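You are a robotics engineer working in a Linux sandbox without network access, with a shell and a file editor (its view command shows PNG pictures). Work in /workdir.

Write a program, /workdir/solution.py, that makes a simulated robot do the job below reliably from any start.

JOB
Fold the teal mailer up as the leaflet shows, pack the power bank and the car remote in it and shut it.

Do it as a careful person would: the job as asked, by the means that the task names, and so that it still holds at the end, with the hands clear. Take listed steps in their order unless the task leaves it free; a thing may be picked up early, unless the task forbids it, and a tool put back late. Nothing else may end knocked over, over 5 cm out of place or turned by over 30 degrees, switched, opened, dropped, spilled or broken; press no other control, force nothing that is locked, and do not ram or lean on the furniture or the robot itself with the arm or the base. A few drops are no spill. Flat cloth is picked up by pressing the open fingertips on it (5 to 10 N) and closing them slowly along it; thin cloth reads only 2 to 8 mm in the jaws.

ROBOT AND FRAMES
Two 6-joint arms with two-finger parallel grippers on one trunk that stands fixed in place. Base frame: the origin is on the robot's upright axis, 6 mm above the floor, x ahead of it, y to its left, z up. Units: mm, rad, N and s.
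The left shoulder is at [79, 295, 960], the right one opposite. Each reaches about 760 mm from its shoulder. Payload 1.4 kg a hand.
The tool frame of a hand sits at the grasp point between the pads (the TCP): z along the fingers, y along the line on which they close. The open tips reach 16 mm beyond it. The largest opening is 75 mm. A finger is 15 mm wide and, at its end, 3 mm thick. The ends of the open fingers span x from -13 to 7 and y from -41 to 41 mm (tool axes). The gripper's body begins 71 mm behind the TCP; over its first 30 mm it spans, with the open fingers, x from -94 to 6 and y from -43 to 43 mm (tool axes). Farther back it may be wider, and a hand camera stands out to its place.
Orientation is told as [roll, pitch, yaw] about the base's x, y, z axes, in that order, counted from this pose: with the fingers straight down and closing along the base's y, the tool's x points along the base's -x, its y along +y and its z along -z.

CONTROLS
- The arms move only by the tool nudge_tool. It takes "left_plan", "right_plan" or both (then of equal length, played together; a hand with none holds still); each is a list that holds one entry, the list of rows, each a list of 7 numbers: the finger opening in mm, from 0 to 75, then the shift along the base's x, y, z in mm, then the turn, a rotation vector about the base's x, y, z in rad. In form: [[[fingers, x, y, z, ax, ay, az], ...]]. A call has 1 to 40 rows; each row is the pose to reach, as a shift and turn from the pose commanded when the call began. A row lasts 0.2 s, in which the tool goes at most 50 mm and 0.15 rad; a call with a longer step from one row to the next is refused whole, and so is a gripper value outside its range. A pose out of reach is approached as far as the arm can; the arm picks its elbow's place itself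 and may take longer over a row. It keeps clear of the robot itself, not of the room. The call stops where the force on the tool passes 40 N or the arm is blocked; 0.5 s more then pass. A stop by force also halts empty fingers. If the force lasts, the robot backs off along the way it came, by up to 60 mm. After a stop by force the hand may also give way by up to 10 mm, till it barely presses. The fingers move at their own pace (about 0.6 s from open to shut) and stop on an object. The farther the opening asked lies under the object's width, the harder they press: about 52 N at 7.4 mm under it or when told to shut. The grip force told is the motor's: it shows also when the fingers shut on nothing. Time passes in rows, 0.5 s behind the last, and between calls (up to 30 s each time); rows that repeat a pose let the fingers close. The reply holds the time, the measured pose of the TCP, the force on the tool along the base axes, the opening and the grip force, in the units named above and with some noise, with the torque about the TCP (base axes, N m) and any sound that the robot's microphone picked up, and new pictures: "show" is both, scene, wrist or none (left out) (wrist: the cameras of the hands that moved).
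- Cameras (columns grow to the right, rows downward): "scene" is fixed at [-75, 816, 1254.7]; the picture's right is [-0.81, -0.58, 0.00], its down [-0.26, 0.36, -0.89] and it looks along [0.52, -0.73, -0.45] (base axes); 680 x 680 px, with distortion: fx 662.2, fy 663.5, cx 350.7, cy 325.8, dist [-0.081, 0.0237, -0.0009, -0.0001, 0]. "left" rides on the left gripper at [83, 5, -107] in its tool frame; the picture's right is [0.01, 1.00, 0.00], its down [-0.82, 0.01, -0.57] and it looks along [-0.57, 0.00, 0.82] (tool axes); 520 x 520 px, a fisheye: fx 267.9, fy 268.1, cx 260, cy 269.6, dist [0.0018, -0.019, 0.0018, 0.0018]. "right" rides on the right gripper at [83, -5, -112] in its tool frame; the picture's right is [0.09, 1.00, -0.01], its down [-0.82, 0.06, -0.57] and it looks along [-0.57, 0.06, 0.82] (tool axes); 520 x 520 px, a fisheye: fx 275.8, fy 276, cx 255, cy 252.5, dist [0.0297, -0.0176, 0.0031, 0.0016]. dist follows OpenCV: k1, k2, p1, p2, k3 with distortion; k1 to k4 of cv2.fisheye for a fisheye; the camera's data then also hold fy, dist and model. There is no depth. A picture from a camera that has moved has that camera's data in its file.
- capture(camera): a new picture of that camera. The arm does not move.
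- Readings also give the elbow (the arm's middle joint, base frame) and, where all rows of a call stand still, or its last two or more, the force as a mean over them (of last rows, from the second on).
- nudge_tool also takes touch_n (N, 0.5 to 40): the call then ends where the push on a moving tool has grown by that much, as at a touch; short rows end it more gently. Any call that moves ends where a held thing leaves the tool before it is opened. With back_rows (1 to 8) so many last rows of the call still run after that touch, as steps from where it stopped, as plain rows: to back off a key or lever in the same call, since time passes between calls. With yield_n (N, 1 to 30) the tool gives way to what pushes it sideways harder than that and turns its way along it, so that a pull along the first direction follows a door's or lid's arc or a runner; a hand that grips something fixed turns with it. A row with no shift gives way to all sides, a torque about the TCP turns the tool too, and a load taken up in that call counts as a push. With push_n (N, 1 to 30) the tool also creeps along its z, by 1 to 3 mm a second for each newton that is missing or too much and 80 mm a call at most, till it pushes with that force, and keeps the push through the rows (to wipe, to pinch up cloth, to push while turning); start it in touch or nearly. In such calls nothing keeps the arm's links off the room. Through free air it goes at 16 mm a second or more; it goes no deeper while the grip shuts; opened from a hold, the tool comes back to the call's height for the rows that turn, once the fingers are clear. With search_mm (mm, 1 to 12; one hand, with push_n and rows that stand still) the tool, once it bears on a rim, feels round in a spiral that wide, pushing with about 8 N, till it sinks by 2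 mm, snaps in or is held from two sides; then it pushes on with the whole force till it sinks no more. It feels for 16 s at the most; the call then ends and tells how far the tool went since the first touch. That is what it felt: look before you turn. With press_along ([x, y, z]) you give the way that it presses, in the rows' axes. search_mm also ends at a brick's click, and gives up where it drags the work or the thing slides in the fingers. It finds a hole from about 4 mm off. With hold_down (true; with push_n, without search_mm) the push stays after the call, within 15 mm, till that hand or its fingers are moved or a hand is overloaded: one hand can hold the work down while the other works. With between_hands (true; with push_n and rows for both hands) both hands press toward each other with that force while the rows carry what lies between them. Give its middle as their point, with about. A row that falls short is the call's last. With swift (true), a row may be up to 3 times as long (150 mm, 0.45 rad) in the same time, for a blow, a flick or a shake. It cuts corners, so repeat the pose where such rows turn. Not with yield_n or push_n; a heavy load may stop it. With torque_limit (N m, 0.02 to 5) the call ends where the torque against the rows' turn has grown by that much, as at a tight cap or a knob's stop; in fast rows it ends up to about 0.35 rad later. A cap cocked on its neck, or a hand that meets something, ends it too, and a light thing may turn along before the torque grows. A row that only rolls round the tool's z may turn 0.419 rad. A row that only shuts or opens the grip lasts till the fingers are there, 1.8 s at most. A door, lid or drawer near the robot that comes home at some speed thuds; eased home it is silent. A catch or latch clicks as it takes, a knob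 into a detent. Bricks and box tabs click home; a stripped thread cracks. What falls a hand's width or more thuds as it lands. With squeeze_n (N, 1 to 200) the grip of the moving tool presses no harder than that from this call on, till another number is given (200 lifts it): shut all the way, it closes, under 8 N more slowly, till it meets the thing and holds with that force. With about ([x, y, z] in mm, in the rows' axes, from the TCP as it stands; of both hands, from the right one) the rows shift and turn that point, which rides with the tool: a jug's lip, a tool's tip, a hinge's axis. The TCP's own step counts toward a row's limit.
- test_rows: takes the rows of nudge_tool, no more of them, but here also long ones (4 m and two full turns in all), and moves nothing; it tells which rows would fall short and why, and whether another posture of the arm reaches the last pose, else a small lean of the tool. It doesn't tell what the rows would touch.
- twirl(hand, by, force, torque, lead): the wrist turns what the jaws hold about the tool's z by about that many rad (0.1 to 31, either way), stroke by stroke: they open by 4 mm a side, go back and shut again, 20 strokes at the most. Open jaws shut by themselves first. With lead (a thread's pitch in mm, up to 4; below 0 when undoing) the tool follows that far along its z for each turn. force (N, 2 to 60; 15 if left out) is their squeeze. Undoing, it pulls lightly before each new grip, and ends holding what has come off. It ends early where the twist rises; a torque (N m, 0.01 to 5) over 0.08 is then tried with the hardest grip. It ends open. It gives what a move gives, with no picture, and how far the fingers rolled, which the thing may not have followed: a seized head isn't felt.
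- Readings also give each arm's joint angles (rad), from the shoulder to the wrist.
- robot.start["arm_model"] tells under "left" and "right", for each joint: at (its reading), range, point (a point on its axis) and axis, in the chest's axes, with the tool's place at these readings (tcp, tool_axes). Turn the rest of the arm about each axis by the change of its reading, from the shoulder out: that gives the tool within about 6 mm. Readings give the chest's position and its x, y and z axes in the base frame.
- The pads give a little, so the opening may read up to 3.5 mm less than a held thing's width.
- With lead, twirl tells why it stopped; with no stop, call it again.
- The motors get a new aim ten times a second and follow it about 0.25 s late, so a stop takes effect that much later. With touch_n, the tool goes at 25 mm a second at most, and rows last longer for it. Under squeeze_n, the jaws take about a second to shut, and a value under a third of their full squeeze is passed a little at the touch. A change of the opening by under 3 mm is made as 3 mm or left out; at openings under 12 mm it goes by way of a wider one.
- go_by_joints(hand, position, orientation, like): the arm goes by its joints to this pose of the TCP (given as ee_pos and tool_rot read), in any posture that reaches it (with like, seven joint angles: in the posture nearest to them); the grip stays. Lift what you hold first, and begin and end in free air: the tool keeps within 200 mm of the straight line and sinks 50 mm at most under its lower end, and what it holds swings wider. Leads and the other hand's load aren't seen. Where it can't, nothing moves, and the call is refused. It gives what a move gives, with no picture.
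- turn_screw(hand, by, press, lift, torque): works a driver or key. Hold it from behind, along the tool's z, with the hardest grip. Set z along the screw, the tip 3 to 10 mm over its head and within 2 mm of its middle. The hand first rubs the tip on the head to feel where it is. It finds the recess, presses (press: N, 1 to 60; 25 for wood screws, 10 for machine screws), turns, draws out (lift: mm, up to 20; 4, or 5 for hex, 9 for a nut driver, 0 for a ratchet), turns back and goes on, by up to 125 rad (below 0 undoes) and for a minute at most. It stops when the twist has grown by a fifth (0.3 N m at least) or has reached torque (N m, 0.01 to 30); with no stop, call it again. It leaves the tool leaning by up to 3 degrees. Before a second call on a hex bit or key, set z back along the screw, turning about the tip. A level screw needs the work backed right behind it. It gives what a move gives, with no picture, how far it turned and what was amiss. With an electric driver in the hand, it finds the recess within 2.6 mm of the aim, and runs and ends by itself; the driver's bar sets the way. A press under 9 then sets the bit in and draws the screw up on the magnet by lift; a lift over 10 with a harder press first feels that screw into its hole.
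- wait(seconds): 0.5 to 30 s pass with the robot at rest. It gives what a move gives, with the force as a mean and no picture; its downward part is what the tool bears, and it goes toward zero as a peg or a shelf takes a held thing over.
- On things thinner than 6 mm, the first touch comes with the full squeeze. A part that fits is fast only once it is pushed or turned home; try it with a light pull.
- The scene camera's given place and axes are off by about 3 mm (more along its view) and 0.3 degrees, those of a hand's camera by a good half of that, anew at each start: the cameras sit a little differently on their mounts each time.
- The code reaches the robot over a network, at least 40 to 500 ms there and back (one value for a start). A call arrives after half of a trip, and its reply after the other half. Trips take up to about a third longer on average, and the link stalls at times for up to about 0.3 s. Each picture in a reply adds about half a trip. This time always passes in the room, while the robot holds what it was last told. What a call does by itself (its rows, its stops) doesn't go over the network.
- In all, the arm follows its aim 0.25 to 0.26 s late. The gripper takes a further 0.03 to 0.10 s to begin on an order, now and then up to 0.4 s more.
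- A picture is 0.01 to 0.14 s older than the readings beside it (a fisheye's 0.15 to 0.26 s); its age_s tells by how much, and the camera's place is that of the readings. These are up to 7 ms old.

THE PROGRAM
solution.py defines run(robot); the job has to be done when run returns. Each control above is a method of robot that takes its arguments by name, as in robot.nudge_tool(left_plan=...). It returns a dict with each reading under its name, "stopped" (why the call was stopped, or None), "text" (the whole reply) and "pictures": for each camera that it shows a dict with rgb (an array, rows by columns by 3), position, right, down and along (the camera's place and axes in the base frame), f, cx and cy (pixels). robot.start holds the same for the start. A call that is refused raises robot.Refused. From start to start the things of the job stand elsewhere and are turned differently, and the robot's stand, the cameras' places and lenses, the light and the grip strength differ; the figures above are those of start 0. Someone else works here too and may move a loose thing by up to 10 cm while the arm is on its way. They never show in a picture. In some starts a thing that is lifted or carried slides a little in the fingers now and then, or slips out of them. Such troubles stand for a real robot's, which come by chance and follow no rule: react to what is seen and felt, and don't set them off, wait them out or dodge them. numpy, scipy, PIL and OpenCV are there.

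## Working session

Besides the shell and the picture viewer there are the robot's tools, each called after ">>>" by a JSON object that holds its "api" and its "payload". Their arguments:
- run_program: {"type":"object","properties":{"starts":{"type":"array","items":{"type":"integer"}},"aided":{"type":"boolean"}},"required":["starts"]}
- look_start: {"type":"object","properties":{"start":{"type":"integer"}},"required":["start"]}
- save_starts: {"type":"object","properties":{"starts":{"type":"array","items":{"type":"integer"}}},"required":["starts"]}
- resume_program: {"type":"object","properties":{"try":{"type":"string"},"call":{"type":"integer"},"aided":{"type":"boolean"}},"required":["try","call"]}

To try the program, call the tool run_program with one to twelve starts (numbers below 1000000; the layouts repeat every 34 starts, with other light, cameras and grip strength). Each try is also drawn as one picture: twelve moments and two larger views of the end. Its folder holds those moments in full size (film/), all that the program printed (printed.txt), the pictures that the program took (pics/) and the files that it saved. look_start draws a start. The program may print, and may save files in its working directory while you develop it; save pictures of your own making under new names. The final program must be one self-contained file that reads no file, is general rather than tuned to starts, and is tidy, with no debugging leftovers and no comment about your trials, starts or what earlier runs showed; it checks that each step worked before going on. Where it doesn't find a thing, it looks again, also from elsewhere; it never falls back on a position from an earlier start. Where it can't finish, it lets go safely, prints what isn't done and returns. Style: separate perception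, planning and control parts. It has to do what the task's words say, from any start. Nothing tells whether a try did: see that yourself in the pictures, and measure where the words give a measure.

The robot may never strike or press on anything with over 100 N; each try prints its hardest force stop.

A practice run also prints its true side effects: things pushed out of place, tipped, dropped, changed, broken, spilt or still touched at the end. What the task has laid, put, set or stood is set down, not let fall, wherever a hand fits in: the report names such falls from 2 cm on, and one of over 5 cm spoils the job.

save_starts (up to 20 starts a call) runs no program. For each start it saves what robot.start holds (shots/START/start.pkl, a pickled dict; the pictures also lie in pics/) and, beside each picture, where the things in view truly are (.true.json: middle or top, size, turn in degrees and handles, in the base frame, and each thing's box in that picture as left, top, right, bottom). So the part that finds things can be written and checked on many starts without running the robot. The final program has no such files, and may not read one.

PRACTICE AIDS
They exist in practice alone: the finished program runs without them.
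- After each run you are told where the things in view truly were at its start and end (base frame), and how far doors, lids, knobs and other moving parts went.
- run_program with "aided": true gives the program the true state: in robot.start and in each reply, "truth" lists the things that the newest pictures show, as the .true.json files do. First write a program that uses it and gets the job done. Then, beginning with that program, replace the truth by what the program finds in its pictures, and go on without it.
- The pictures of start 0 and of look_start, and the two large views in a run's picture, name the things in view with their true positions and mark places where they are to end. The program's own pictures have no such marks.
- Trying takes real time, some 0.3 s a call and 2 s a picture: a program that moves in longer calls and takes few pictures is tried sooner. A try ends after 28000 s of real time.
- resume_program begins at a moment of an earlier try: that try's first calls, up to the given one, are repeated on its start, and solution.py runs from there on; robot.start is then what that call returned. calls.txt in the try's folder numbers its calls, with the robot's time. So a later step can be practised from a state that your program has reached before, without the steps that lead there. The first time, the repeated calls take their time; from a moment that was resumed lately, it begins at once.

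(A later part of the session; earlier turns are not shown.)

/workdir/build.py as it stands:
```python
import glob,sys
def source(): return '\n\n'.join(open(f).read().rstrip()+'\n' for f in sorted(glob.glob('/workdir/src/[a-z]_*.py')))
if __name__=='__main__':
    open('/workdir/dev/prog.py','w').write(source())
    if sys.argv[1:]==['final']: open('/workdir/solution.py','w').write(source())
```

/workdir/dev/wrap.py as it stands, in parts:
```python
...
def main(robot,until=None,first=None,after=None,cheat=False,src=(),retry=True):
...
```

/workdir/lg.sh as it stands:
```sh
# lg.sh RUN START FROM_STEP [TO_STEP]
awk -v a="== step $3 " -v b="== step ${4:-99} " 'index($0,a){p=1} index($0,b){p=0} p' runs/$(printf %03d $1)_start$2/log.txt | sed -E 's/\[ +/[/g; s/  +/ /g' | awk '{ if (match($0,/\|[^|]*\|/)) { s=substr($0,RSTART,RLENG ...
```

```bash
cd /workdir && bash lg.sh 89 149 6 | cut -c1-220 | head -70; bash lg.sh 90 220 11 | cut -c1-220
```

```text
== step 11 shut the lid
377 catch_tuck+5 l e[-1 0 -3] F[0 6 0] o50/0 |459 8 y-95|tuck=71 rw=92 li=98 rbe=90 lw=91 lt=81 back=90 lfe=90 lo=90 lbe=90 ro=90 ri=96 rt=84 rfe=90 front=90
378 catch_tuck+6 l e[-8 -1 -7] F[0 -1 3] o32/1 tuck=133 lid=5
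379 catch_tuck+8 r e[0 -1 0] F[0 -1 0] o0/40 
 SEEN 0s [469.3 1.8] -95.8 lid=2(5) tuck=128(133) lw=96(91)
381 shut+7 r e[0 2 1] F[0 2 2] o0/41 
382 shut+9 l e[-4 -3 -7] F[0 0 4] o32/3 |449 12 y-94|tuck=136 lid=67
383 shut+10 l e[-3 1 -2] F[-1 -1 1] o70/0 |445 12 y-94|tuck=104
384 shut+13 l e[-5 -3 -6] F[-1 1 18] o70/0 |444 12 y-94|tuck=88 lid=91
385 shut+14 l e[-3 1 -2] F[0 -1 -1] o70/0 
386 shut+15 l e[1 -3 -4] F[-1 -2 -1] o70/0 
387 check_shut+1 r e[-1 0 2] F[1 0 1] o0/41 l e[0 -1 -2] F[0 -2 0] o70/0 
 SEEN 0s [453.6 2.5] -94.1 lid=85(91) tuck=91(88) lw=96(91)
 ABOVE 0.00
 ABOVE 0.00
390 retreat+9 l e[0 -1 -2] F[0 0 -1] o74/0 
391 retreat+9 l e[-2 -1 -3] F[2 -2 -1] o74/0 
392 retreat+9 l e[-2 -1 0] F[2 -3 -1] o74/0 
393 retreat+9 r e[0 0 0] F[0 1 -1] o0/41 
394 retreat+9 r e[0 1 -1] F[-1 0 -1] o0/41 
395 retreat+9 r e[-1 1 0] F[0 -2 -1] o0/40 
== DONE
cpu 1 {'tuck': 88, 'rw': 92, 'li': 98, 'lid': 91, 'rbe': 90, 'lw': 91, 'lt': 81, 'back': 91, 'lfe': 90, 'lo': 90, 'lbe': 90, 'ro': 90, 'ri': 96, 'rt': 84, 'rfe': 90, 'front': 89}
```

```bash
cd /workdir && cut -c1-200 runs/089_start149/log.txt | sed -E 's/\[ +/[/g; s/  +/ /g' | head -40; cat dev/wrap.py
```

```text
== step 7 fold the second side wall
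244 holding+3 r e[0 -1 -1] F[-1 -2 0] o30/0 |438 -3 y-89|li=98 rfe=78 lt=81 lbe=89 front=90 lo=90 lfe=90 tuck=12 back=88 rbe=79
245 hold_front+3 l e[1 -1 -1] F[0 -2 1] o40/0 |438 -3 y-89|
246 hold_front+4 l e[0 -1 0] F[0 0 0] o40/0 |438 -3 y-89|
247 hold_front+5 l e[0 -1 -1] F[0 1 0] o2/52 |439 -3 y-89 t1|
248 holding+5 l e[-1 -1 -2] F[-3 -2 8] o2/51 |439 -3 y-89|
249 fold_ears+7 r e[0 -1 1] F[-1 -1 2] o0/39 |439 -3 y-89|
250 fold_ears+8 r e[-1 2 1] F[0 -2 0] o0/38 |439 -3 y-89|rfe=83 rbe=166
251 fold_ears+9 r e[2 0 -2] F[0 2 -2] o0/39 |439 -4 y-90|rfe=71 rbe=95
252 fold_ears+10 r e[1 -1 -1] F[0 0 -1] o0/39 |439 -4 y-90|
 SEEN 0s [451.9 0.4] -88.8 back=89(88) rbe=93(95)
254 fold_ears+7 r e[2 -2 -3] F[0 -1 2] o0/39 |439 -4 y-90|
255 fold_ears+8 r e[3 -4 0] F[1 -1 0] o0/39 |439 -3 y-89 t1|rfe=163 rw=-2
256 fold_ears+9 r e[2 -2 -2] F[-1 -2 0] o0/39 |439 -3 y-89 t1|rfe=95
257 fold_ears+10 r e[0 1 -2] F[0 1 0] o0/39 |439 -3 y-89|
 SEEN 0s [453.1 0.7] -88.3 back=89(88) rfe=89(95)
259 raise_side+7 l e[-2 -1 -3] F[1 2 -1] o2/51 r e[2 0 -1] F[1 0 2] o0/39 |440 0 y-89 t5|
260 raise_side+8 r e[1 -1 -2] F[0 1 -1] o0/39 |440 0 y-89 t5|
261 raise_side+9 l e[-5 -3 -2] F[-7 -3 10] o2/51 r e[4 0 -3] F[3 2 -1] o0/39 |441 3 y-89|ri=6 rt=6 ro=10
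262 raise_side+10 r e[-1 -1 1] F[3 -2 1] o0/40 |441 3 y-88|ri=4 ro=91
263 raise_side+11 r e[0 1 -1] F[1 2 0] o0/38 |441 2 y-89|ri=1 rt=1
264 raise_side+12 r e[4 -1 -3] F[0 -1 0] o0/39 |441 2 y-89|
 SEEN 0s [454.7 5.6] -87.8 back=88(88) ro=41(91)
266 roll_side+7 r e[1 0 -3] F[1 2 -1] o0/39 |441 1 y-89|ro=43
267 roll_side+8 r e[0 -2 -1] F[0 0 -2] o0/39 |441 1 y-89|ro=88
268 roll_side+10 r e[-2 -2 1] F[2 0 2] o28/0 |441 1 y-89|ri=8 rt=12 ro=91
269 roll_side+10 r e[-2 -2 1] F[3 -1 4] o31/0 |441 1 y-89|ri=10 rt=40
270 roll_side+10 r e[-1 -2 -2] F[1 1 5] o28/2 |441 1 y-89|rt=73
271 roll_side+10 r e[3 -5 -5] F[1 0 9] o29/2 |441 1 y-89|ri=12 rt=98 ro=89 rbe=98
272 roll_side+10 r e[2 -5 -4] F[1 1 10] o29/3 |441 1 y-89|ro=91 rbe=101
273 roll_side+10 r e[2 -2 -3] F[-1 -1 5] o32/2 |441 1 y-89|ri=24 rbe=98
274 roll_side+10 r e[1 -2 -1] F[-1 -1 2] o29/1 |441 1 y-89|ri=42 rt=99 rbe=95
275 roll_side+10 r e[-1 -1 -2] F[0 -1 2] o24/1 |441 1 y-89|ri=55
276 roll_side+10 r e[-4 0 1] F[4 -5 6] o21/14 |441 1 y-88|rfe=93 ri=66 rt=94 rbe=92
 > 277 stopped in row 2 (right hand): the held thing left the tool; the commanded pose is now the measured one
278 roll_side+10 r e[-1 2 2] F[1 -5 10] o13/10 |442 1 y-88|ri=102 rt=71
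279 latch+4 r e[1 2 0] F[3 -4 3] o9/32 |442 1 y-88|rfe=90 ri=111 rt=69 rbe=90 tab 81.9 1.5
280 latch+5 r e[4 0 1] F[-2 -1 8] o9/52 l e[-4 -2 -3] F[5 1 7] o2/51 |441 2 y-88|ri=109 rt=71 tab 81.9 1.2
281 latch+7 r e[4 -2 -1] F[-6 0 2] o13/2 |441 1 y-89|ri=101 rt=79 tab 81.9 0.3
 > 282 heard: click, click
"""development wrapper: logs truth against estimates, saves state at step boundaries for resume"""
import prog, pickle, glob, os, sys, time, traceback, cam
from prog import *
np.set_printoptions(suppress=True,linewidth=200,precision=1)
NAMES={'front wall':'front','back wall':'back','lid':'lid','tuck flap':'tuck'}
for s_ in HANDS: NAMES.update({s_+' '+a:s_+' '+b for a,b in (('front ear','front ear'),('back ear','back ear'),('outer wall','outer'),('wall top','top'),('inner wall','inner'),('lid wing','wing'))})
def short(k): return ''.join(w[0] for w in k.split()) if ' ' in k else k
def _get(v):
    d={k:x for k,x in v.__dict__.items() if k not in ('rgb','strength','teal','clear')}; d['clear']=cv2.imencode('.png',v.clear)[1]; return d
def _set(v,d):
    _init(v,dict(d['lens'],rgb=cv2.imdecode(d['png'],1)),d['hand'],d['joints'],np.eye(4)); v.__dict__.update(d); v.clear=cv2.imdecode(d['clear'],0)
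_init=View.__init__
def _new(v,p,*a): _init(v,p,*a); v.lens={k:x for k,x in p.items() if k!='rgb'}; v.png=cv2.imencode('.png',p['rgb'])[1]
View.__init__,View.__getstate__,View.__setstate__=_new,_get,_set
def _copy(v):
    o=View.__new__(View); o.__dict__.update(v.__dict__); return o
View.__copy__=_copy
def readlog(f):
    o=[]
    with open(f,'rb') as f:
        while 1:
            try:o.append(pickle.load(f))
            except EOFError: return o
class Log: pass
D=Log(); D.n=0; D.ang={}; D.things={}; D.old={}; D.f=None
def say(*a): print(*a,file=D.f or sys.stdout,flush=True)
def keep(kind,*a):
    with open('keep.pkl','ab') as f: pickle.dump((kind,D.n,dict(D.ang),dict(D.things),*a),f)
class Spy:
    def __init__(s,robot): s.r=robot; s.start=dict(robot.start); s.Refused=robot.Refused; s.see(s.start)
    def see(s,r):
        for t in r.get('truth',[]):
            if 'now' in t: D.ang[NAMES[t['name'][12:]]]=t['now']
            else: D.things[t['name']]=t
    def __getattr__(s,k):
        def call(**a):
            r=getattr(s.r,k)(**a); D.n+=1; s.see(r)
            for l in r.get('text','').splitlines():
                if l.strip() and not re.match(r'(left|right)(_| joints allow|:| camera)|time|chest|truth|pic|taken',l): say('   >',D.n,l[:170])
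            return r
        return call
def true_place():
    m=D.things['teal mailer']; return pose(rz(m['yaw']),m['centre'])
def state():
    m=D.things.get('teal mailer'); ch={k:v for k,v in D.ang.items() if abs(v-D.old.get(k,0))>1.5}; D.old.update(ch)
    return ('|%d %d y%d%s|'%(*m['centre'][:2],m['yaw'],' t%d'%m['tilt'] if m['tilt'] else '') if m else '')+' '.join('%s=%.0f'%(short(k),v) for k,v in ch.items())
def caller():
    f=sys._getframe(2)
    while f.f_code.co_name in ('move','run','look_from','rise','rest','tour','examine','<dictcomp>','<listcomp>','<lambda>'): f=f.f_back
    return '%s+%d'%(f.f_code.co_name,f.f_lineno-f.f_code.co_firstlineno)
_run=Rig.run
def spied(s,plans,*a,**k):
    try: _run(s,plans,*a,**k)
    finally:
        m=D.job.eyes.mailer; A=np.eye(3) if m is None else m.place[:3,:3].T; r=s.reply
        say(D.n,caller(),*['%s e%s F%s o%.0f/%.0f'%(h[0],(A@(apply(s.true_pose(h),tip())-apply(w[-1].pose,tip()))).round().astype(int),(A@r[h+'_force']).round().astype(int),r[h+'_opening'],r[h+'_grip_force']) for h,w in plans.items()],state(),*['tab %.1f %.1f'%(88.3+58*cos(o)+6.9*cos(o+t)+59*cos(o+t+i),58*sin(o)+6.9*sin(o+t)+59*sin(o+t+i)) for o,t,i in [[D.ang.get(h+' '+n,0) for n in ('outer','top','inner')] for h in list(plans)[:1]] if caller().startswith('latch')])
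        with open('ord.pkl','ab') as f: pickle.dump((r['time'],D.n,s.ordered,s.jaws,s.clicks,m,D.job.eyes.items,D.ang,D.things),f)
Rig.run=spied
_follow=Eyes.follow_mailer
def follow(s,views):
    worked=s.worked; before=s.mailer; t0=time.process_time(); ok=_follow(s,views); keep('follow',views,before,worked,s.mailer,ok,s.calibration.height)
    if D.ang:
        say('   SEEN' if ok else '   NOT SEEN','%.0fs'%(time.process_time()-t0),s.mailer.place[:2,3],'%.1f'%bearing(s.mailer.place[:,0]),*['%s=%.0f(%.0f)'%(short(k),v,D.ang.get(k,0)) for k,v in s.mailer.angles.items() if k in worked or abs(v-D.ang.get(k,0))>5])
        if D.cheat and (not ok or max(abs(v-D.ang.get(k,0)) for k,v in s.mailer.angles.items())>10):
            m=fit_mailer(views,Mailer(s.fix@true_place(),{**FLAT,**D.ang}),s.ON_TABLE,{},s.CLOSE); say('   CHEAT',m[2:]); m=m[0]
            s.mailer=Mailer(pose(rz(bearing(m.place[:,0])),[*m.place[:2,3],s.calibration.height]),m.angles); return True
    else: say('   SEEN' if ok else '   NOT SEEN',s.mailer.place[:2,3],'%.1f'%bearing(s.mailer.place[:,0]),*['%s=%.0f'%(short(k),v) for k,v in s.mailer.angles.items() if k in worked or abs(v-before.angles[k])>5])
    return ok
Eyes.follow_mailer=follow
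_map=Eyes.map_table
def map_table(s,views):
    try: _map(s,views)
    finally: keep('survey',views,s.mailer.place)
    if D.things: s.fix=s.mailer.place@inverse(true_place())
Eyes.map_table=map_table
_item=Eyes.sight_item
def sight_item(s,views,name,*a):
    ok=_item(s,views,name,*a); t=D.things.get(name); it=s.items.get(name)
    if len(views)<12: keep('item',views,name,s.mailer,ok,it)
    say('   ITEM',name,*((it.place[:2,3],round(bearing(it.place[:,0])),it.size[:2]) if ok else ['NOT SEEN']),t and (t['centre'],t['yaw'],t['size'],t['tilt']))
    return ok
Eyes.sight_item=sight_item
_cov=prog.covered_area
def cov(v,m):
    a=_cov(v,m); say('   COVERED',a,*[(k,apply(inverse(true_place()),t['centre']).round(),round(wrap(t['yaw']-D.things['teal mailer']['yaw'],180)),t['tilt'],t['size']) for k,t in D.things.items() if k in USUAL_SIZES]); return a
prog.covered_area=cov
_above=prog.teal_above
def above(*a):
    s=_above(*a); say('   ABOVE %.2f'%s); return s
prog.teal_above=above; prog.print=lambda *a: say('== SAYS',*a)
def main(robot,until=None,first=None,after=None,cheat=False,src=(),retry=True):
    D.cheat=cheat
    D.f=open('log.txt','w'); t0=time.process_time(); spy=Spy(robot); begin=0; start=os.getcwd().split('start')[-1]
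    if robot.start['time']>0:
        now=robot.start['time']; tm=lambda f:float(f.split('_')[-1][:-4]); dirs=['/workdir/runs/%03d_start%s'%(k,start) for k in src]
        f=max((f for d in dirs for f in glob.glob(d+'/state_*.pkl') if tm(f)<now+.1),key=tm)
        job,begin,D.n,D.ang,D.things=pickle.load(open(f,'rb')); g=job.rig; g.robot=spy
        later=[o for d in dirs if os.path.exists(d+'/ord.pkl') for o in readlog(d+'/ord.pkl') if tm(f)+.1<o[0]<now+.1]
        if later: _,D.n,g.ordered,g.jaws,g.clicks,job.eyes.mailer,job.eyes.items,D.ang,D.things=later[-1]; g.reply={**g.reply,**robot.start}; begin=99
    else: job=Job(spy)
    D.job=job; job.eyes.__dict__.setdefault('worked',{})
    try:
        for i,(name,step) in enumerate(job.steps()):
            if i<(begin if first is None else first): continue
            say('== step',i,name); job.persist(step) if retry else step()
            job.rig.robot=None; reply=job.rig.reply; job.rig.reply={k:v for k,v in reply.items() if k!='pictures'}
            pickle.dump((job,i+1,D.n,D.ang,D.things),open('state_%d_%d_%.1f.pkl'%(i+1,D.n,reply['time']),'wb')); job.rig.robot=spy
            if i==until: break
        if after: after(job)
        elif until is None: job.retreat()
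        say('== DONE')
    except Trouble as e: say('== FAILED',type(e).__name__,e)
    except Exception: say('== CRASH',traceback.format_exc())
    say('cpu %.0f'%(time.process_time()-t0),{short(k):round(v) for k,v in D.ang.items()})
```

```bash
cd /workdir && cat > solution.py <<'E'
import sys; sys.path.insert(0,'/workdir/dev')
from wrap import main
def run(robot): main(robot)
E
python3 build.py && free -m && df -h /workdir | tail -1
```

```text
               total        used        free      shared  buff/cache   available
Mem:            3984         317        3190          13         706        3666
Swap:              0           0           0
/dev/vda        252G   11G   71G  13% /
```

>>> {"api": "run_program", "payload": {"starts": [358,393,428,463,499,534,569,604,639,675], "aided": true}}

```text
start 358: the program ran to its end; ended at 832 s after 433 calls; force stops 0; side effects: none; picture: runs/091_start358/film.png
truly, at the start (base frame, mm): teal mailer middle [469.0, 135.0, 741.0], turned -122.0 degrees; power bank middle [492.0, -294.0, 747.0], turned 32.0 degrees; teal mailer inside top [473.0, 133.0, 742.0], turned -122.0 degrees; car remote middle [536.0, 402.0, 748.0], turned 82.0 degrees; teal mailer left front ear middle [458.0, 269.0, 741.0], turned to -0.0 degrees (shut 90.0, open 0.0); teal mailer front wall middle [400.0, 178.0, 741.0], turned to 0.0 degrees (shut 90.0, open 0.0)
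truly, at the end (base frame, mm): teal mailer middle [418.0, -11.0, 741.0], turned -98.0 degrees; teal mailer right wall top middle [407.0, -95.0, 799.0], turned to 80.6 degrees (shut 90.0, open 0.0); teal mailer right outer wall middle [407.0, -99.0, 770.0], turned to 89.6 degrees (shut 90.0, open 0.0); teal mailer right inner wall middle [408.0, -92.0, 771.0], turned to 98.6 degrees (shut 90.0, open 0.0); teal mailer left wall top middle [429.0, 74.0, 799.0], turned to 79.4 degrees (shut 90.0, open 0.0); teal mailer left outer wall middle [430.0, 77.0, 770.0], turned to 89.6 degrees (shut 90.0, open 0.0); teal mailer left inner wall middle [429.0, 70.0, 771.0], turned to 99.8 degrees (shut 90.0, open 0.0); teal mailer lid middle [419.0, -11.0, 796.0], turned to 91.3 degrees (shut 90.0, open 0.0); teal mailer front wall middle [366.0, -4.0, 769.0], turned to 89.1 degrees (shut 90.0, open 0.0)
truly, parts that move: teal mailer left front ear turns from 90 (shut) to 0 (open) degrees: -0 at the start, -62.4 to 164.9 on the way, 89.5 at the end; teal mailer front wall turns from 90 (shut) to 0 (open) degrees: 0 at the start, 0 to 156.7 on the way, 89.1 at the end; teal mailer left outer wall turns from 90 (shut) to 0 (open) degrees: -0 at the start, -0 to 90.7 on the way, 89.6 at the end; teal mailer left wall top turns from 90 (shut) to 0 (open) degrees: 0 at the start, 0 to 98.6 on the way, 79.4 at the end; teal mailer left inner wall turns from 90 (shut) to 0 (open) degrees: 0 at the start, 0 to 111.9 on the way, 99.8 at the end; teal mailer right front ear turns from 90 (shut) to 0 (open) degrees: -0 at the start, -62.4 to 160.7 on the way, 89.5 at the end; teal mailer left back ear turns from 90 (shut) to 0 (open) degrees: 0 at the start, -49.3 to 167.4 on the way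, 89.5 at the end; teal mailer right outer wall turns from 90 (shut) to 0 (open) degrees: -0 at the start, -0 to 90.6 on the way, 89.6 at the end

start 393: the program ran to its end; ended at 931 s after 425 calls; force stops 0; side effects: none; picture: runs/091_start393/film.png
truly, at the start (base frame, mm): teal mailer middle [393.0, 123.0, 746.0], turned -116.0 degrees; power bank middle [560.0, -249.0, 753.0], turned -36.0 degrees; teal mailer inside top [397.0, 121.0, 748.0], turned -116.0 degrees; car remote middle [273.0, 292.0, 753.0], turned -99.0 degrees; teal mailer front wall middle [320.0, 159.0, 746.0], turned to 0.0 degrees (shut 90.0, open 0.0); teal mailer left front ear middle [368.0, 255.0, 746.0], turned to -0.0 degrees (shut 90.0, open 0.0); teal mailer left outer wall middle [445.0, 229.0, 746.0], turned to -0.0 degrees (shut 90.0, open 0.0); teal mailer left wall top middle [459.0, 258.0, 746.0], turned to 0.0 degrees (shut 90.0, open 0.0); teal mailer right front ear middle [274.0, 61.0, 746.0], turned to -0.0 degrees (shut 90.0, open 0.0); teal mailer left inner wall middle [473.0, 286.0, 746.0], turned to 0.0 degrees (shut 90.0, open 0.0); teal mailer back wall middle [466.0, 87.0, 746.0], turned to -0.0 degrees (shut 90.0, open 0.0); teal mailer left back ear middle [512.0, 185.0, 746.0], turned to 0.0 degrees (shut 90.0, open 0.0); teal mailer right outer wall middle [342.0, 17.0, 746.0], turned to -0.0 degrees (shut 90.0, open 0.0); teal mailer right wall top middle [327.0, -12.0, 746.0], turned to 0.0 degrees (shut 90.0, open 0.0); teal mailer right back ear middle [418.0, -9.0, 746.0], turned to 0.0 degrees (shut 90.0, open 0.0); teal mailer right inner wall middle [314.0, -40.0, 746.0], turned to 0.0 degrees (shut 90.0, open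 0.0)
truly, at the end (base frame, mm): teal mailer middle [417.0, 3.0, 746.0], turned -97.0 degrees; teal mailer right wall top middle [407.0, -82.0, 805.0], turned to 80.5 degrees (shut 90.0, open 0.0); teal mailer right outer wall middle [407.0, -85.0, 776.0], turned to 89.6 degrees (shut 90.0, open 0.0); teal mailer right inner wall middle [407.0, -78.0, 777.0], turned to 98.7 degrees (shut 90.0, open 0.0); teal mailer left wall top middle [427.0, 87.0, 805.0], turned to 80.6 degrees (shut 90.0, open 0.0); teal mailer left outer wall middle [428.0, 91.0, 776.0], turned to 89.6 degrees (shut 90.0, open 0.0); teal mailer left inner wall middle [427.0, 84.0, 777.0], turned to 98.6 degrees (shut 90.0, open 0.0); teal mailer lid middle [417.0, 3.0, 802.0], turned to 91.3 degrees (shut 90.0, open 0.0); teal mailer front wall middle [365.0, 9.0, 775.0], turned to 89.1 degrees (shut 90.0, open 0.0)
truly, parts that move: teal mailer front wall turns from 90 (shut) to 0 (open) degrees: 0 at the start, 0 to 156.4 on the way, 89.1 at the end; teal mailer left front ear turns from 90 (shut) to 0 (open) degrees: -0 at the start, -61.3 to 162 on the way, 89.5 at the end; teal mailer left outer wall turns from 90 (shut) to 0 (open) degrees: -0 at the start, -0 to 90.7 on the way, 89.6 at the end; teal mailer left wall top turns from 90 (shut) to 0 (open) degrees: 0 at the start, 0 to 98.7 on the way, 80.6 at the end; teal mailer right front ear turns from 90 (shut) to 0 (open) degrees: -0 at the start, -61.3 to 158.3 on the way, 89.5 at the end; teal mailer left inner wall turns from 90 (shut) to 0 (open) degrees: 0 at the start, 0 to 112.1 on the way, 98.6 at the end; teal mailer back wall turns from 90 (shut) to 0 (open) degrees: -0 at the start, -0 to 153.6 on the way, 91.3 at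 the end; teal mailer left back ear turns from 90 (shut) to 0 (open) degrees: 0 at the start, -49.4 to 168.9 on the way, 89.5 at the end

start 428: the program ran to its end; ended at 816 s after 416 calls; force stops 0; side effects: none; picture: runs/091_start428/film.png
truly, at the start (base frame, mm): teal mailer middle [365.0, 151.0, 735.0], turned -105.0 degrees; power bank middle [423.0, -146.0, 742.0], turned -139.0 degrees; teal mailer inside top [369.0, 150.0, 737.0], turned -105.0 degrees; car remote middle [358.0, 444.0, 742.0], turned -146.0 degrees; teal mailer right inner wall middle [317.0, -25.0, 735.0], turned to 0.0 degrees (shut 90.0, open 0.0); teal mailer right wall top middle [326.0, 6.0, 735.0], turned to 0.0 degrees (shut 90.0, open 0.0); teal mailer right outer wall middle [334.0, 37.0, 735.0], turned to -0.0 degrees (shut 90.0, open 0.0); teal mailer right front ear middle [259.0, 68.0, 735.0], turned to -0.0 degrees (shut 90.0, open 0.0); teal mailer right back ear middle [414.0, 26.0, 735.0], turned to 0.0 degrees (shut 90.0, open 0.0); teal mailer left front ear middle [316.0, 276.0, 735.0], turned to -0.0 degrees (shut 90.0, open 0.0); teal mailer front wall middle [286.0, 172.0, 735.0], turned to 0.0 degrees (shut 90.0, open 0.0); teal mailer left inner wall middle [412.0, 326.0, 735.0], turned to 0.0 degrees (shut 90.0, open 0.0); teal mailer left wall top middle [404.0, 295.0, 735.0], turned to 0.0 degrees (shut 90.0, open 0.0); teal mailer left outer wall middle [395.0, 264.0, 735.0], turned to -0.0 degrees (shut 90.0, open 0.0); teal mailer right lid wing middle [495.0, 14.0, 735.0], turned to 0.0 degrees (shut 90.0, open 0.0); teal mailer back wall middle [444.0, 129.0, 735.0], turned to -0.0 degrees (shut 90.0, open 0.0)
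truly, at the end (base frame, mm): teal mailer middle [416.0, 7.0, 735.0], turned -98.0 degrees; teal mailer right wall top middle [404.0, -78.0, 794.0], turned to 80.3 degrees (shut 90.0, open 0.0); teal mailer left wall top middle [428.0, 91.0, 794.0], turned to 80.2 degrees (shut 90.0, open 0.0); teal mailer right outer wall middle [403.0, -81.0, 765.0], turned to 89.6 degrees (shut 90.0, open 0.0); teal mailer left outer wall middle [428.0, 94.0, 765.0], turned to 89.6 degrees (shut 90.0, open 0.0); teal mailer right inner wall middle [404.0, -74.0, 766.0], turned to 98.9 degrees (shut 90.0, open 0.0); teal mailer left inner wall middle [427.0, 87.0, 766.0], turned to 98.9 degrees (shut 90.0, open 0.0); teal mailer front wall middle [363.0, 14.0, 764.0], turned to 89.1 degrees (shut 90.0, open 0.0); teal mailer lid middle [416.0, 7.0, 791.0], turned to 91.3 degrees (shut 90.0, open 0.0)
truly, parts that move: teal mailer right inner wall turns from 90 (shut) to 0 (open) degrees: 0 at the start, 0 to 111.6 on the way, 98.9 at the end; teal mailer right wall top turns from 90 (shut) to 0 (open) degrees: 0 at the start, 0 to 99 on the way, 80.3 at the end; teal mailer right outer wall turns from 90 (shut) to 0 (open) degrees: -0 at the start, -0 to 90.5 on the way, 89.6 at the end; teal mailer right front ear turns from 90 (shut) to 0 (open) degrees: -0 at the start, -60.5 to 161.3 on the way, 89.5 at the end; teal mailer right back ear turns from 90 (shut) to 0 (open) degrees: 0 at the start, -45.7 to 159.9 on the way, 89.5 at the end; teal mailer left front ear turns from 90 (shut) to 0 (open) degrees: -0 at the start, -60.5 to 160.6 on the way, 89.5 at the end; teal mailer front wall turns from 90 (shut) to 0 (open) degrees: 0 at the start, 0 to 155.8 on the way, 89.1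 at the end; teal mailer left inner wall turns from 90 (shut) to 0 (open) degrees: 0 at the start, 0 to 111.6 on the way, 98.9 at the end

start 463: the program ran to its end; ended at 926 s after 436 calls; force stops 0; side effects: none; picture: runs/091_start463/film.png
truly, at the start (base frame, mm): teal mailer middle [461.0, -29.0, 748.0], turned -82.0 degrees; power bank middle [620.0, 270.0, 755.0], turned -110.0 degrees; teal mailer inside top [465.0, -29.0, 749.0], turned -82.0 degrees; car remote middle [635.0, -188.0, 755.0], turned 14.0 degrees; teal mailer right inner wall middle [486.0, -209.0, 748.0], turned to 0.0 degrees (shut 90.0, open 0.0); teal mailer right front ear middle [396.0, -147.0, 748.0], turned to -0.0 degrees (shut 90.0, open 0.0); teal mailer left inner wall middle [437.0, 150.0, 748.0], turned to 0.0 degrees (shut 90.0, open 0.0); teal mailer right wall top middle [482.0, -178.0, 748.0], turned to 0.0 degrees (shut 90.0, open 0.0); teal mailer left wall top middle [441.0, 119.0, 748.0], turned to 0.0 degrees (shut 90.0, open 0.0); teal mailer right outer wall middle [477.0, -146.0, 748.0], turned to -0.0 degrees (shut 90.0, open 0.0)
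truly, at the end (base frame, mm): teal mailer left wall top middle [437.0, 102.0, 807.0], turned to 82.3 degrees (shut 90.0, open 0.0); teal mailer left outer wall middle [437.0, 105.0, 777.0], turned to 89.6 degrees (shut 90.0, open 0.0); teal mailer left inner wall middle [438.0, 98.0, 778.0], turned to 97.0 degrees (shut 90.0, open 0.0); teal mailer right wall top middle [442.0, -68.0, 807.0], turned to 80.2 degrees (shut 90.0, open 0.0); teal mailer right outer wall middle [442.0, -72.0, 777.0], turned to 89.6 degrees (shut 90.0, open 0.0); teal mailer right inner wall middle [442.0, -65.0, 779.0], turned to 99.0 degrees (shut 90.0, open 0.0); teal mailer front wall middle [387.0, 15.0, 777.0], turned to 89.1 degrees (shut 90.0, open 0.0); teal mailer lid middle [440.0, 17.0, 804.0], turned to 91.3 degrees (shut 90.0, open 0.0)
truly, parts that move: teal mailer right inner wall turns from 90 (shut) to 0 (open) degrees: 0 at the start, 0 to 110.9 on the way, 99 at the end; teal mailer right front ear turns from 90 (shut) to 0 (open) degrees: -0 at the start, -63.7 to 165.6 on the way, 89.5 at the end; teal mailer left inner wall turns from 90 (shut) to 0 (open) degrees: 0 at the start, 0 to 107.8 on the way, 97 at the end; teal mailer right wall top turns from 90 (shut) to 0 (open) degrees: 0 at the start, 0 to 98.7 on the way, 80.2 at the end; teal mailer left wall top turns from 90 (shut) to 0 (open) degrees: 0 at the start, 0 to 98.9 on the way, 82.3 at the end; teal mailer right outer wall turns from 90 (shut) to 0 (open) degrees: -0 at the start, -0 to 90.6 on the way, 89.6 at the end; teal mailer left front ear turns from 90 (shut) to 0 (open) degrees: -0 at the start, -63.7 to 159.4 on the way, 89.5 at the end; teal mailer left outer wall turns from 90 (shut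) to 0 (open) degrees: -0 at the start, -0 to 90.6 on the way, 89.6 at the end

start 499: the program ran to its end; ended at 814 s after 422 calls; force stops 0; side effects: none; picture: runs/091_start499/film.png
truly, at the start (base frame, mm): teal mailer middle [483.0, 145.0, 732.0], turned 169.0 degrees; power bank middle [454.0, 348.0, 739.0], turned 74.0 degrees; teal mailer inside top [482.0, 141.0, 734.0], turned 169.0 degrees; car remote middle [379.0, -298.0, 739.0], turned -83.0 degrees; teal mailer right front ear middle [391.0, 243.0, 732.0], turned to -0.0 degrees (shut 90.0, open 0.0); teal mailer right wall top middle [335.0, 172.0, 732.0], turned to -0.0 degrees (shut 90.0, open 0.0); teal mailer right inner wall middle [304.0, 178.0, 732.0], turned to -0.0 degrees (shut 90.0, open 0.0); teal mailer right outer wall middle [367.0, 166.0, 732.0], turned to -0.0 degrees (shut 90.0, open 0.0); teal mailer front wall middle [498.0, 224.0, 732.0], turned to 0.0 degrees (shut 90.0, open 0.0); teal mailer right back ear middle [362.0, 86.0, 732.0], turned to 0.0 degrees (shut 90.0, open 0.0); teal mailer back wall middle [468.0, 64.0, 732.0], turned to -0.0 degrees (shut 90.0, open 0.0); teal mailer right lid wing middle [356.0, 4.0, 732.0], turned to 0.0 degrees (shut 90.0, open 0.0); teal mailer left front ear middle [603.0, 203.0, 732.0], turned to -0.0 degrees (shut 90.0, open 0.0); teal mailer lid middle [453.0, -14.0, 732.0], turned to -0.0 degrees (shut 90.0, open 0.0); teal mailer left outer wall middle [598.0, 123.0, 732.0], turned to -0.0 degrees (shut 90.0, open 0.0); teal mailer left back ear middle [574.0, 46.0, 732.0], turned to 0.0 degrees (shut 90.0, open 0.0)
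truly, at the end (base frame, mm): teal mailer middle [414.0, -1.0, 732.0], turned -91.0 degrees; teal mailer right wall top middle [413.0, -86.0, 791.0], turned to 80.4 degrees (shut 90.0, open 0.0); teal mailer left wall top middle [416.0, 84.0, 791.0], turned to 80.0 degrees (shut 90.0, open 0.0); teal mailer right outer wall middle [413.0, -89.0, 761.0], turned to 89.6 degrees (shut 90.0, open 0.0); teal mailer left outer wall middle [416.0, 88.0, 761.0], turned to 89.6 degrees (shut 90.0, open 0.0); teal mailer right inner wall middle [413.0, -82.0, 763.0], turned to 98.7 degrees (shut 90.0, open 0.0); teal mailer left inner wall middle [415.0, 81.0, 763.0], turned to 99.1 degrees (shut 90.0, open 0.0); teal mailer front wall middle [361.0, 0.0, 761.0], turned to 89.1 degrees (shut 90.0, open 0.0); teal mailer tuck flap middle [364.0, 0.0, 760.0], turned to 88.3 degrees (shut 90.0, open 0.0); teal mailer lid middle [414.0, -1.0, 788.0], turned to 91.3 degrees (shut 90.0, open 0.0)
truly, parts that move: teal mailer right front ear turns from 90 (shut) to 0 (open) degrees: -0 at the start, -67.9 to 160.5 on the way, 89.5 at the end; teal mailer right wall top turns from 90 (shut) to 0 (open) degrees: -0 at the start, -0 to 98.7 on the way, 80.4 at the end; teal mailer right inner wall turns from 90 (shut) to 0 (open) degrees: -0 at the start, -0 to 111.3 on the way, 98.7 at the end; teal mailer right outer wall turns from 90 (shut) to 0 (open) degrees: -0 at the start, -0 to 90.5 on the way, 89.6 at the end; teal mailer front wall turns from 90 (shut) to 0 (open) degrees: 0 at the start, 0 to 157.6 on the way, 89.1 at the end; teal mailer right back ear turns from 90 (shut) to 0 (open) degrees: 0 at the start, -49.2 to 161.3 on the way, 89.5 at the end; teal mailer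 back wall turns from 90 (shut) to 0 (open) degrees: -0 at the start, -0 to 153.7 on the way, 91.3 at the end; teal mailer right lid wing turns from 90 (shut) to 0 (open) degrees: 0 at the start, -15.2 to 172 on the way, 93.2 at the end

start 534: the program ran to its end; ended at 212 s after 123 calls; force stops 0; side effects: none; picture: runs/091_start534/film.png
truly, at the start (base frame, mm): teal mailer middle [358.0, -118.0, 735.0], turned 114.0 degrees; power bank middle [349.0, -383.0, 741.0], turned 38.0 degrees; teal mailer inside top [354.0, -120.0, 736.0], turned 114.0 degrees; car remote middle [441.0, 245.0, 742.0], turned -68.0 degrees; teal mailer left back ear middle [328.0, -249.0, 735.0], turned to 0.0 degrees (shut 90.0, open 0.0); teal mailer left outer wall middle [405.0, -226.0, 735.0], turned to -0.0 degrees (shut 90.0, open 0.0); teal mailer back wall middle [283.0, -151.0, 735.0], turned to -0.0 degrees (shut 90.0, open 0.0); teal mailer left wall top middle [418.0, -255.0, 735.0], turned to 0.0 degrees (shut 90.0, open 0.0); teal mailer left lid wing middle [250.0, -274.0, 735.0], turned to 0.0 degrees (shut 90.0, open 0.0); teal mailer left inner wall middle [431.0, -284.0, 735.0], turned to 0.0 degrees (shut 90.0, open 0.0); teal mailer lid middle [210.0, -184.0, 735.0], turned to -0.0 degrees (shut 90.0, open 0.0); teal mailer left front ear middle [475.0, -184.0, 735.0], turned to -0.0 degrees (shut 90.0, open 0.0); teal mailer front wall middle [432.0, -85.0, 735.0], turned to 0.0 degrees (shut 90.0, open 0.0); teal mailer right back ear middle [241.0, -52.0, 735.0], turned to 0.0 degrees (shut 90.0, open 0.0); teal mailer tuck flap middle [140.0, -215.0, 735.0], turned to -0.0 degrees (shut 90.0, open 0.0); teal mailer right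 lid wing middle [170.0, -94.0, 735.0], turned to -0.0 degrees (shut 90.0, open 0.0)
truly, at the end (base frame, mm): teal mailer middle [313.0, -52.0, 735.0], turned 128.0 degrees; power bank middle [447.0, -453.0, 741.0], turned -22.0 degrees; teal mailer inside top [310.0, -54.0, 736.0], turned 128.0 degrees; car remote middle [480.0, 345.0, 742.0], turned 6.0 degrees; teal mailer front wall middle [377.0, -2.0, 735.0], turned to 0.0 degrees (shut 90.0, open 0.0); teal mailer back wall middle [248.0, -102.0, 735.0], turned to 0.0 degrees (shut 90.0, open 0.0); teal mailer right front ear middle [310.0, 83.0, 735.0], turned to 0.0 degrees (shut 90.0, open 0.0); teal mailer lid middle [186.0, -151.0, 735.0], turned to -0.0 degrees (shut 90.0, open 0.0); teal mailer left back ear middle [316.0, -186.0, 735.0], turned to 0.0 degrees (shut 90.0, open 0.0); teal mailer left lid wing middle [246.0, -229.0, 735.0], turned to 0.0 degrees (shut 90.0, open 0.0); teal mailer right outer wall middle [241.0, 41.0, 735.0], turned to 0.0 degrees (shut 90.0, open 0.0); teal mailer left outer wall middle [385.0, -144.0, 735.0], turned to 0.0 degrees (shut 90.0, open 0.0); teal mailer right wall top middle [221.0, 66.0, 735.0], turned to -0.0 degrees (shut 90.0, open 0.0); teal mailer tuck flap middle [125.0, -198.0, 735.0], turned to -0.0 degrees (shut 90.0, open 0.0); teal mailer left front ear middle [442.0, -88.0, 735.0], turned to -0.0 degrees (shut 90.0, open 0.0); teal mailer right lid wing middle [125.0, -74.0, 735.0], turned to 0.0 degrees (shut 90.0, open 0.0)
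truly, parts that move: teal mailer left back ear turns from 90 (shut) to 0 (open) degrees: 0 at the start, 0 to 0 on the way, 0 at the end; teal mailer left outer wall turns from 90 (shut) to 0 (open) degrees: -0 at the start, -0 to -0 on the way, 0 at the end; teal mailer back wall turns from 90 (shut) to 0 (open) degrees: -0 at the start, -0 to -0 on the way, 0 at the end; teal mailer left wall top turns from 90 (shut) to 0 (open) degrees: 0 at the start, 0 to 0.1 on the way, 0.1 at the end; teal mailer left lid wing turns from 90 (shut) to 0 (open) degrees: 0 at the start, 0 to 0 on the way, 0 at the end; teal mailer left inner wall turns from 90 (shut) to 0 (open) degrees: 0 at the start, 0 to 0 on the way, 0 at the end; teal mailer lid turns from 90 (shut) to 0 (open) degrees: -0 at the start, -0 to -0 on the way, -0 at the end; teal mailer left front ear turns from 90 (shut) to 0 (open) degrees: -0 at the start, -0 to -0 on the way, -0 at the end

start 569: the program ran to its end; ended at 859 s after 410 calls; force stops 0; side effects: none; picture: runs/091_start569/film.png
truly, at the start (base frame, mm): teal mailer middle [489.0, -101.0, 733.0], turned -60.0 degrees; power bank middle [421.0, 354.0, 740.0], turned 137.0 degrees; teal mailer inside top [492.0, -99.0, 735.0], turned -60.0 degrees; car remote middle [502.0, -339.0, 740.0], turned 106.0 degrees; teal mailer left inner wall middle [397.0, 56.0, 733.0], turned to 0.0 degrees (shut 90.0, open 0.0); teal mailer left wall top middle [413.0, 28.0, 733.0], turned to 0.0 degrees (shut 90.0, open 0.0); teal mailer left outer wall middle [429.0, 0.0, 733.0], turned to -0.0 degrees (shut 90.0, open 0.0); teal mailer left front ear middle [365.0, -49.0, 733.0], turned to -0.0 degrees (shut 90.0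, open 0.0); teal mailer left back ear middle [503.0, 33.0, 733.0], turned to 0.0 degrees (shut 90.0, open 0.0); teal mailer front wall middle [419.0, -142.0, 733.0], turned to 0.0 degrees (shut 90.0, open 0.0); teal mailer left lid wing middle [579.0, 66.0, 733.0], turned to 0.0 degrees (shut 90.0, open 0.0); teal mailer back wall middle [559.0, -60.0, 733.0], turned to -0.0 degrees (shut 90.0, open 0.0); teal mailer lid middle [628.0, -19.0, 733.0], turned to -0.0 degrees (shut 90.0, open 0.0); teal mailer right front ear middle [474.0, -235.0, 733.0], turned to -0.0 degrees (shut 90.0, open 0.0); teal mailer right outer wall middle [548.0, -202.0, 733.0], turned to -0.0 degrees (shut 90.0, open 0.0)
truly, at the end (base frame, mm): teal mailer middle [478.0, 33.0, 733.0], turned -86.0 degrees; teal mailer left wall top middle [471.0, 118.0, 792.0], turned to 81.5 degrees (shut 90.0, open 0.0); teal mailer left outer wall middle [471.0, 121.0, 763.0], turned to 89.6 degrees (shut 90.0, open 0.0); teal mailer left inner wall middle [472.0, 114.0, 764.0], turned to 97.7 degrees (shut 90.0, open 0.0); teal mailer right wall top middle [484.0, -52.0, 792.0], turned to 80.8 degrees (shut 90.0, open 0.0); teal mailer right outer wall middle [484.0, -56.0, 763.0], turned to 89.6 degrees (shut 90.0, open 0.0); teal mailer right inner wall middle [484.0, -48.0, 764.0], turned to 98.4 degrees (shut 90.0, open 0.0); teal mailer front wall middle [425.0, 29.0, 762.0], turned to 89.1 degrees (shut 90.0, open 0.0); teal mailer lid middle [478.0, 33.0, 789.0], turned to 91.3 degrees (shut 90.0, open 0.0)
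truly, parts that move: teal mailer left inner wall turns from 90 (shut) to 0 (open) degrees: 0 at the start, 0 to 111.2 on the way, 97.7 at the end; teal mailer left wall top turns from 90 (shut) to 0 (open) degrees: 0 at the start, 0 to 98.8 on the way, 81.5 at the end; teal mailer left outer wall turns from 90 (shut) to 0 (open) degrees: -0 at the start, -0 to 90.7 on the way, 89.6 at the end; teal mailer left front ear turns from 90 (shut) to 0 (open) degrees: -0 at the start, -69.2 to 163.9 on the way, 89.5 at the end; teal mailer left back ear turns from 90 (shut) to 0 (open) degrees: 0 at the start, -40.3 to 161 on the way, 89.5 at the end; teal mailer front wall turns from 90 (shut) to 0 (open) degrees: 0 at the start, 0 to 159.8 on the way, 89.1 at the end; teal mailer left lid wing turns from 90 (shut) to 0 (open) degrees: 0 at the start, -10.1 to 157.4 on the way, 92.2 at the end; teal mailer back wall turns from 90 (shut) to 0 (open) degrees: -0 at the start, -0.1 to 151.3 on the way, 91.3 at the end

start 604: the program ran to its end; ended at 797 s after 418 calls; force stops 0; side effects: none; picture: runs/091_start604/film.png
truly, at the start (base frame, mm): teal mailer middle [490.0, 155.0, 751.0], turned 39.0 degrees; power bank middle [665.0, -206.0, 758.0], turned 52.0 degrees; teal mailer inside top [487.0, 158.0, 753.0], turned 39.0 degrees; car remote middle [368.0, 492.0, 757.0], turned 138.0 degrees; teal mailer left lid wing middle [312.0, 219.0, 751.0], turned to 0.0 degrees (shut 90.0, open 0.0); teal mailer tuck flap middle [341.0, 340.0, 751.0], turned to -0.0 degrees (shut 90.0, open 0.0); teal mailer lid middle [388.0, 280.0, 751.0], turned to -0.0 degrees (shut 90.0, open 0.0); teal mailer left back ear middle [356.0, 149.0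, 751.0], turned to 0.0 degrees (shut 90.0, open 0.0); teal mailer back wall middle [439.0, 218.0, 751.0], turned to -0.0 degrees (shut 90.0, open 0.0); teal mailer right lid wing middle [465.0, 342.0, 751.0], turned to 0.0 degrees (shut 90.0, open 0.0); teal mailer left outer wall middle [399.0, 81.0, 751.0], turned to -0.0 degrees (shut 90.0, open 0.0); teal mailer left wall top middle [373.0, 61.0, 751.0], turned to 0.0 degrees (shut 90.0, open 0.0); teal mailer right back ear middle [524.0, 285.0, 751.0], turned to 0.0 degrees (shut 90.0, open 0.0); teal mailer left inner wall middle [349.0, 41.0, 751.0], turned to 0.0 degrees (shut 90.0, open 0.0); teal mailer right outer wall middle [581.0, 229.0, 751.0], turned to -0.0 degrees (shut 90.0, open 0.0); teal mailer left front ear middle [456.0, 25.0, 751.0], turned to -0.0 degrees (shut 90.0, open 0.0)
truly, at the end (base frame, mm): teal mailer middle [414.0, 14.0, 751.0], turned -92.0 degrees; teal mailer left wall top middle [417.0, 99.0, 810.0], turned to 80.6 degrees (shut 90.0, open 0.0); teal mailer left outer wall middle [417.0, 102.0, 781.0], turned to 89.6 degrees (shut 90.0, open 0.0); teal mailer left inner wall middle [417.0, 95.0, 782.0], turned to 98.6 degrees (shut 90.0, open 0.0); teal mailer right wall top middle [410.0, -71.0, 810.0], turned to 79.6 degrees (shut 90.0, open 0.0); teal mailer right outer wall middle [410.0, -75.0, 781.0], turned to 89.6 degrees (shut 90.0, open 0.0); teal mailer right inner wall middle [411.0, -68.0, 782.0], turned to 99.6 degrees (shut 90.0, open 0.0); teal mailer front wall middle [361.0, 16.0, 780.0], turned to 89.1 degrees (shut 90.0, open 0.0); teal mailer lid middle [414.0, 14.0, 807.0], turned to 91.3 degrees (shut 90.0, open 0.0)
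truly, parts that move: teal mailer left lid wing turns from 90 (shut) to 0 (open) degrees: 0 at the start, -12.9 to 156.8 on the way, 91.7 at the end; teal mailer tuck flap turns from 90 (shut) to 0 (open) degrees: -0 at the start, -0 to 134.5 on the way, 88.3 at the end; teal mailer lid turns from 90 (shut) to 0 (open) degrees: -0 at the start, -15.3 to 91.3 on the way, 91.3 at the end; teal mailer left back ear turns from 90 (shut) to 0 (open) degrees: 0 at the start, -45.7 to 163.4 on the way, 89.5 at the end; teal mailer back wall turns from 90 (shut) to 0 (open) degrees: -0 at the start, -0 to 152.7 on the way, 91.3 at the end; teal mailer right lid wing turns from 90 (shut) to 0 (open) degrees: 0 at the start, -12.9 to 172 on the way, 94.4 at the end; teal mailer left outer wall turns from 90 (shut) to 0 (open) degrees: -0 at the start, -0 to 90.6 on the way, 89.6 at the end; teal mailer left wall top turns from 90 (shut) to 0 (open) degrees: 0 at the start, 0 to 98.3 on the way, 80.6 at the end

start 639: the program ran to its end; ended at 854 s after 448 calls; force stops 0; side effects: none; picture: runs/091_start639/film.png
truly, at the start (base frame, mm): teal mailer middle [452.0, -17.0, 734.0], turned -91.0 degrees; power bank middle [521.0, 287.0, 740.0], turned -98.0 degrees; teal mailer inside top [456.0, -17.0, 735.0], turned -91.0 degrees; car remote middle [495.0, -349.0, 741.0], turned -1.0 degrees; teal mailer left front ear middle [373.0, 91.0, 734.0], turned to -0.0 degrees (shut 90.0, open 0.0); teal mailer left outer wall middle [453.0, 100.0, 734.0], turned to -0.0 degrees (shut 90.0, open 0.0); teal mailer left wall top middle [454.0, 132.0, 734.0], turned to 0.0 degrees (shut 90.0, open 0.0); teal mailer front wall middle [371.0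, -17.0, 734.0], turned to 0.0 degrees (shut 90.0, open 0.0); teal mailer left inner wall middle [454.0, 164.0, 734.0], turned to 0.0 degrees (shut 90.0, open 0.0); teal mailer left back ear middle [533.0, 90.0, 734.0], turned to 0.0 degrees (shut 90.0, open 0.0); teal mailer right front ear middle [371.0, -124.0, 734.0], turned to -0.0 degrees (shut 90.0, open 0.0); teal mailer back wall middle [534.0, -18.0, 734.0], turned to -0.0 degrees (shut 90.0, open 0.0); teal mailer right outer wall middle [451.0, -135.0, 734.0], turned to -0.0 degrees (shut 90.0, open 0.0); teal mailer left lid wing middle [615.0, 79.0, 734.0], turned to 0.0 degrees (shut 90.0, open 0.0); teal mailer right wall top middle [451.0, -167.0, 734.0], turned to 0.0 degrees (shut 90.0, open 0.0); teal mailer right back ear middle [531.0, -126.0, 734.0], turned to 0.0 degrees (shut 90.0, open 0.0)
truly, at the end (base frame, mm): teal mailer middle [425.0, -7.0, 734.0], turned -89.0 degrees; teal mailer right wall top middle [426.0, -92.0, 792.0], turned to 80.1 degrees (shut 90.0, open 0.0); teal mailer left wall top middle [424.0, 78.0, 793.0], turned to 79.0 degrees (shut 90.0, open 0.0); teal mailer right outer wall middle [426.0, -96.0, 763.0], turned to 89.6 degrees (shut 90.0, open 0.0); teal mailer right inner wall middle [426.0, -89.0, 764.0], turned to 99.0 degrees (shut 90.0, open 0.0); teal mailer left outer wall middle [424.0, 81.0, 763.0], turned to 89.6 degrees (shut 90.0, open 0.0); teal mailer left inner wall middle [424.0, 74.0, 765.0], turned to 100.1 degrees (shut 90.0, open 0.0); teal mailer front wall middle [372.0, -8.0, 762.0], turned to 89.1 degrees (shut 90.0, open 0.0); teal mailer lid middle [425.0, -7.0, 789.0], turned to 91.3 degrees (shut 90.0, open 0.0)
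truly, parts that move: teal mailer left front ear turns from 90 (shut) to 0 (open) degrees: -0 at the start, -66.8 to 163.1 on the way, 89.5 at the end; teal mailer left outer wall turns from 90 (shut) to 0 (open) degrees: -0 at the start, -0 to 90.6 on the way, 89.6 at the end; teal mailer left wall top turns from 90 (shut) to 0 (open) degrees: 0 at the start, 0 to 98.3 on the way, 79 at the end; teal mailer front wall turns from 90 (shut) to 0 (open) degrees: 0 at the start, 0 to 158.2 on the way, 89.1 at the end; teal mailer left inner wall turns from 90 (shut) to 0 (open) degrees: 0 at the start, 0 to 112.4 on the way, 100.1 at the end; teal mailer left back ear turns from 90 (shut) to 0 (open) degrees: 0 at the start, -47.3 to 172 on the way, 89.5 at the end; teal mailer right front ear turns from 90 (shut) to 0 (open) degrees: -0 at the start, -66.8 to 161 on the way, 89.5 at the end; teal mailer back wall turns from 90 (shut) to 0 (open) degrees: -0 at the start, -0 to 153.2 on the way, 91.3 at the end

start 675: the program ran to its end; ended at 856 s after 416 calls; force stops 0; side effects: none; picture: runs/091_start675/film.png
truly, at the start (base frame, mm): teal mailer middle [476.0, 67.0, 749.0], turned 152.0 degrees; power bank middle [437.0, 336.0, 755.0], turned -125.0 degrees; teal mailer inside top [474.0, 63.0, 750.0], turned 152.0 degrees; car remote middle [357.0, -288.0, 756.0], turned 155.0 degrees; teal mailer right lid wing middle [313.0, -29.0, 749.0], turned to 0.0 degrees (shut 90.0, open 0.0); teal mailer tuck flap middle [363.0, -142.0, 749.0], turned to -0.0 degrees (shut 90.0, open 0.0); teal mailer lid middle [399.0, -75.0, 749.0], turned to -0.0 degrees (shut 90.0, open 0.0); teal mailer right back ear middle [343.0, 48.0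, 749.0], turned to 0.0 degrees (shut 90.0, open 0.0); teal mailer right inner wall middle [316.0, 153.0, 749.0], turned to 0.0 degrees (shut 90.0, open 0.0); teal mailer right wall top middle [344.0, 138.0, 749.0], turned to 0.0 degrees (shut 90.0, open 0.0); teal mailer right outer wall middle [373.0, 123.0, 749.0], turned to -0.0 degrees (shut 90.0, open 0.0); teal mailer back wall middle [437.0, -5.0, 749.0], turned to -0.0 degrees (shut 90.0, open 0.0); teal mailer right front ear middle [419.0, 189.0, 749.0], turned to -0.0 degrees (shut 90.0, open 0.0); teal mailer left lid wing middle [486.0, -122.0, 749.0], turned to 0.0 degrees (shut 90.0, open 0.0); teal mailer front wall middle [515.0, 138.0, 749.0], turned to 0.0 degrees (shut 90.0, open 0.0); teal mailer left back ear middle [533.0, -55.0, 749.0], turned to 0.0 degrees (shut 90.0, open 0.0)
truly, at the end (base frame, mm): teal mailer middle [410.0, -7.0, 749.0], turned -86.0 degrees; teal mailer right wall top middle [415.0, -92.0, 807.0], turned to 81.4 degrees (shut 90.0, open 0.0); teal mailer right outer wall middle [415.0, -95.0, 778.0], turned to 89.6 degrees (shut 90.0, open 0.0); teal mailer right inner wall middle [415.0, -88.0, 779.0], turned to 97.8 degrees (shut 90.0, open 0.0); teal mailer left wall top middle [405.0, 78.0, 807.0], turned to 79.0 degrees (shut 90.0, open 0.0); teal mailer left outer wall middle [404.0, 82.0, 778.0], turned to 89.6 degrees (shut 90.0, open 0.0); teal mailer left inner wall middle [405.0, 75.0, 780.0], turned to 100.2 degrees (shut 90.0, open 0.0); teal mailer front wall middle [357.0, -10.0, 777.0], turned to 89.1 degrees (shut 90.0, open 0.0); teal mailer lid middle [410.0, -7.0, 804.0], turned to 91.3 degrees (shut 90.0, open 0.0)
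truly, parts that move: teal mailer right lid wing turns from 90 (shut) to 0 (open) degrees: 0 at the start, -14.7 to 172 on the way, 91.4 at the end; teal mailer tuck flap turns from 90 (shut) to 0 (open) degrees: -0 at the start, -0 to 136.8 on the way, 88.3 at the end; teal mailer lid turns from 90 (shut) to 0 (open) degrees: -0 at the start, -14.5 to 91.3 on the way, 91.3 at the end; teal mailer right back ear turns from 90 (shut) to 0 (open) degrees: 0 at the start, -45.6 to 158.6 on the way, 89.5 at the end; teal mailer right inner wall turns from 90 (shut) to 0 (open) degrees: 0 at the start, 0 to 104.9 on the way, 97.8 at the end; teal mailer right wall top turns from 90 (shut) to 0 (open) degrees: 0 at the start, 0 to 98.2 on the way, 81.4 at the end; teal mailer right outer wall turns from 90 (shut) to 0 (open) degrees: -0 at the start, -0 to 90.5 on the way, 89.6 at the end; teal mailer back wall turns from 90 (shut) to 0 (open) degrees: -0 at the start, -0 to 152.7 on the way, 91.3 at the end
```

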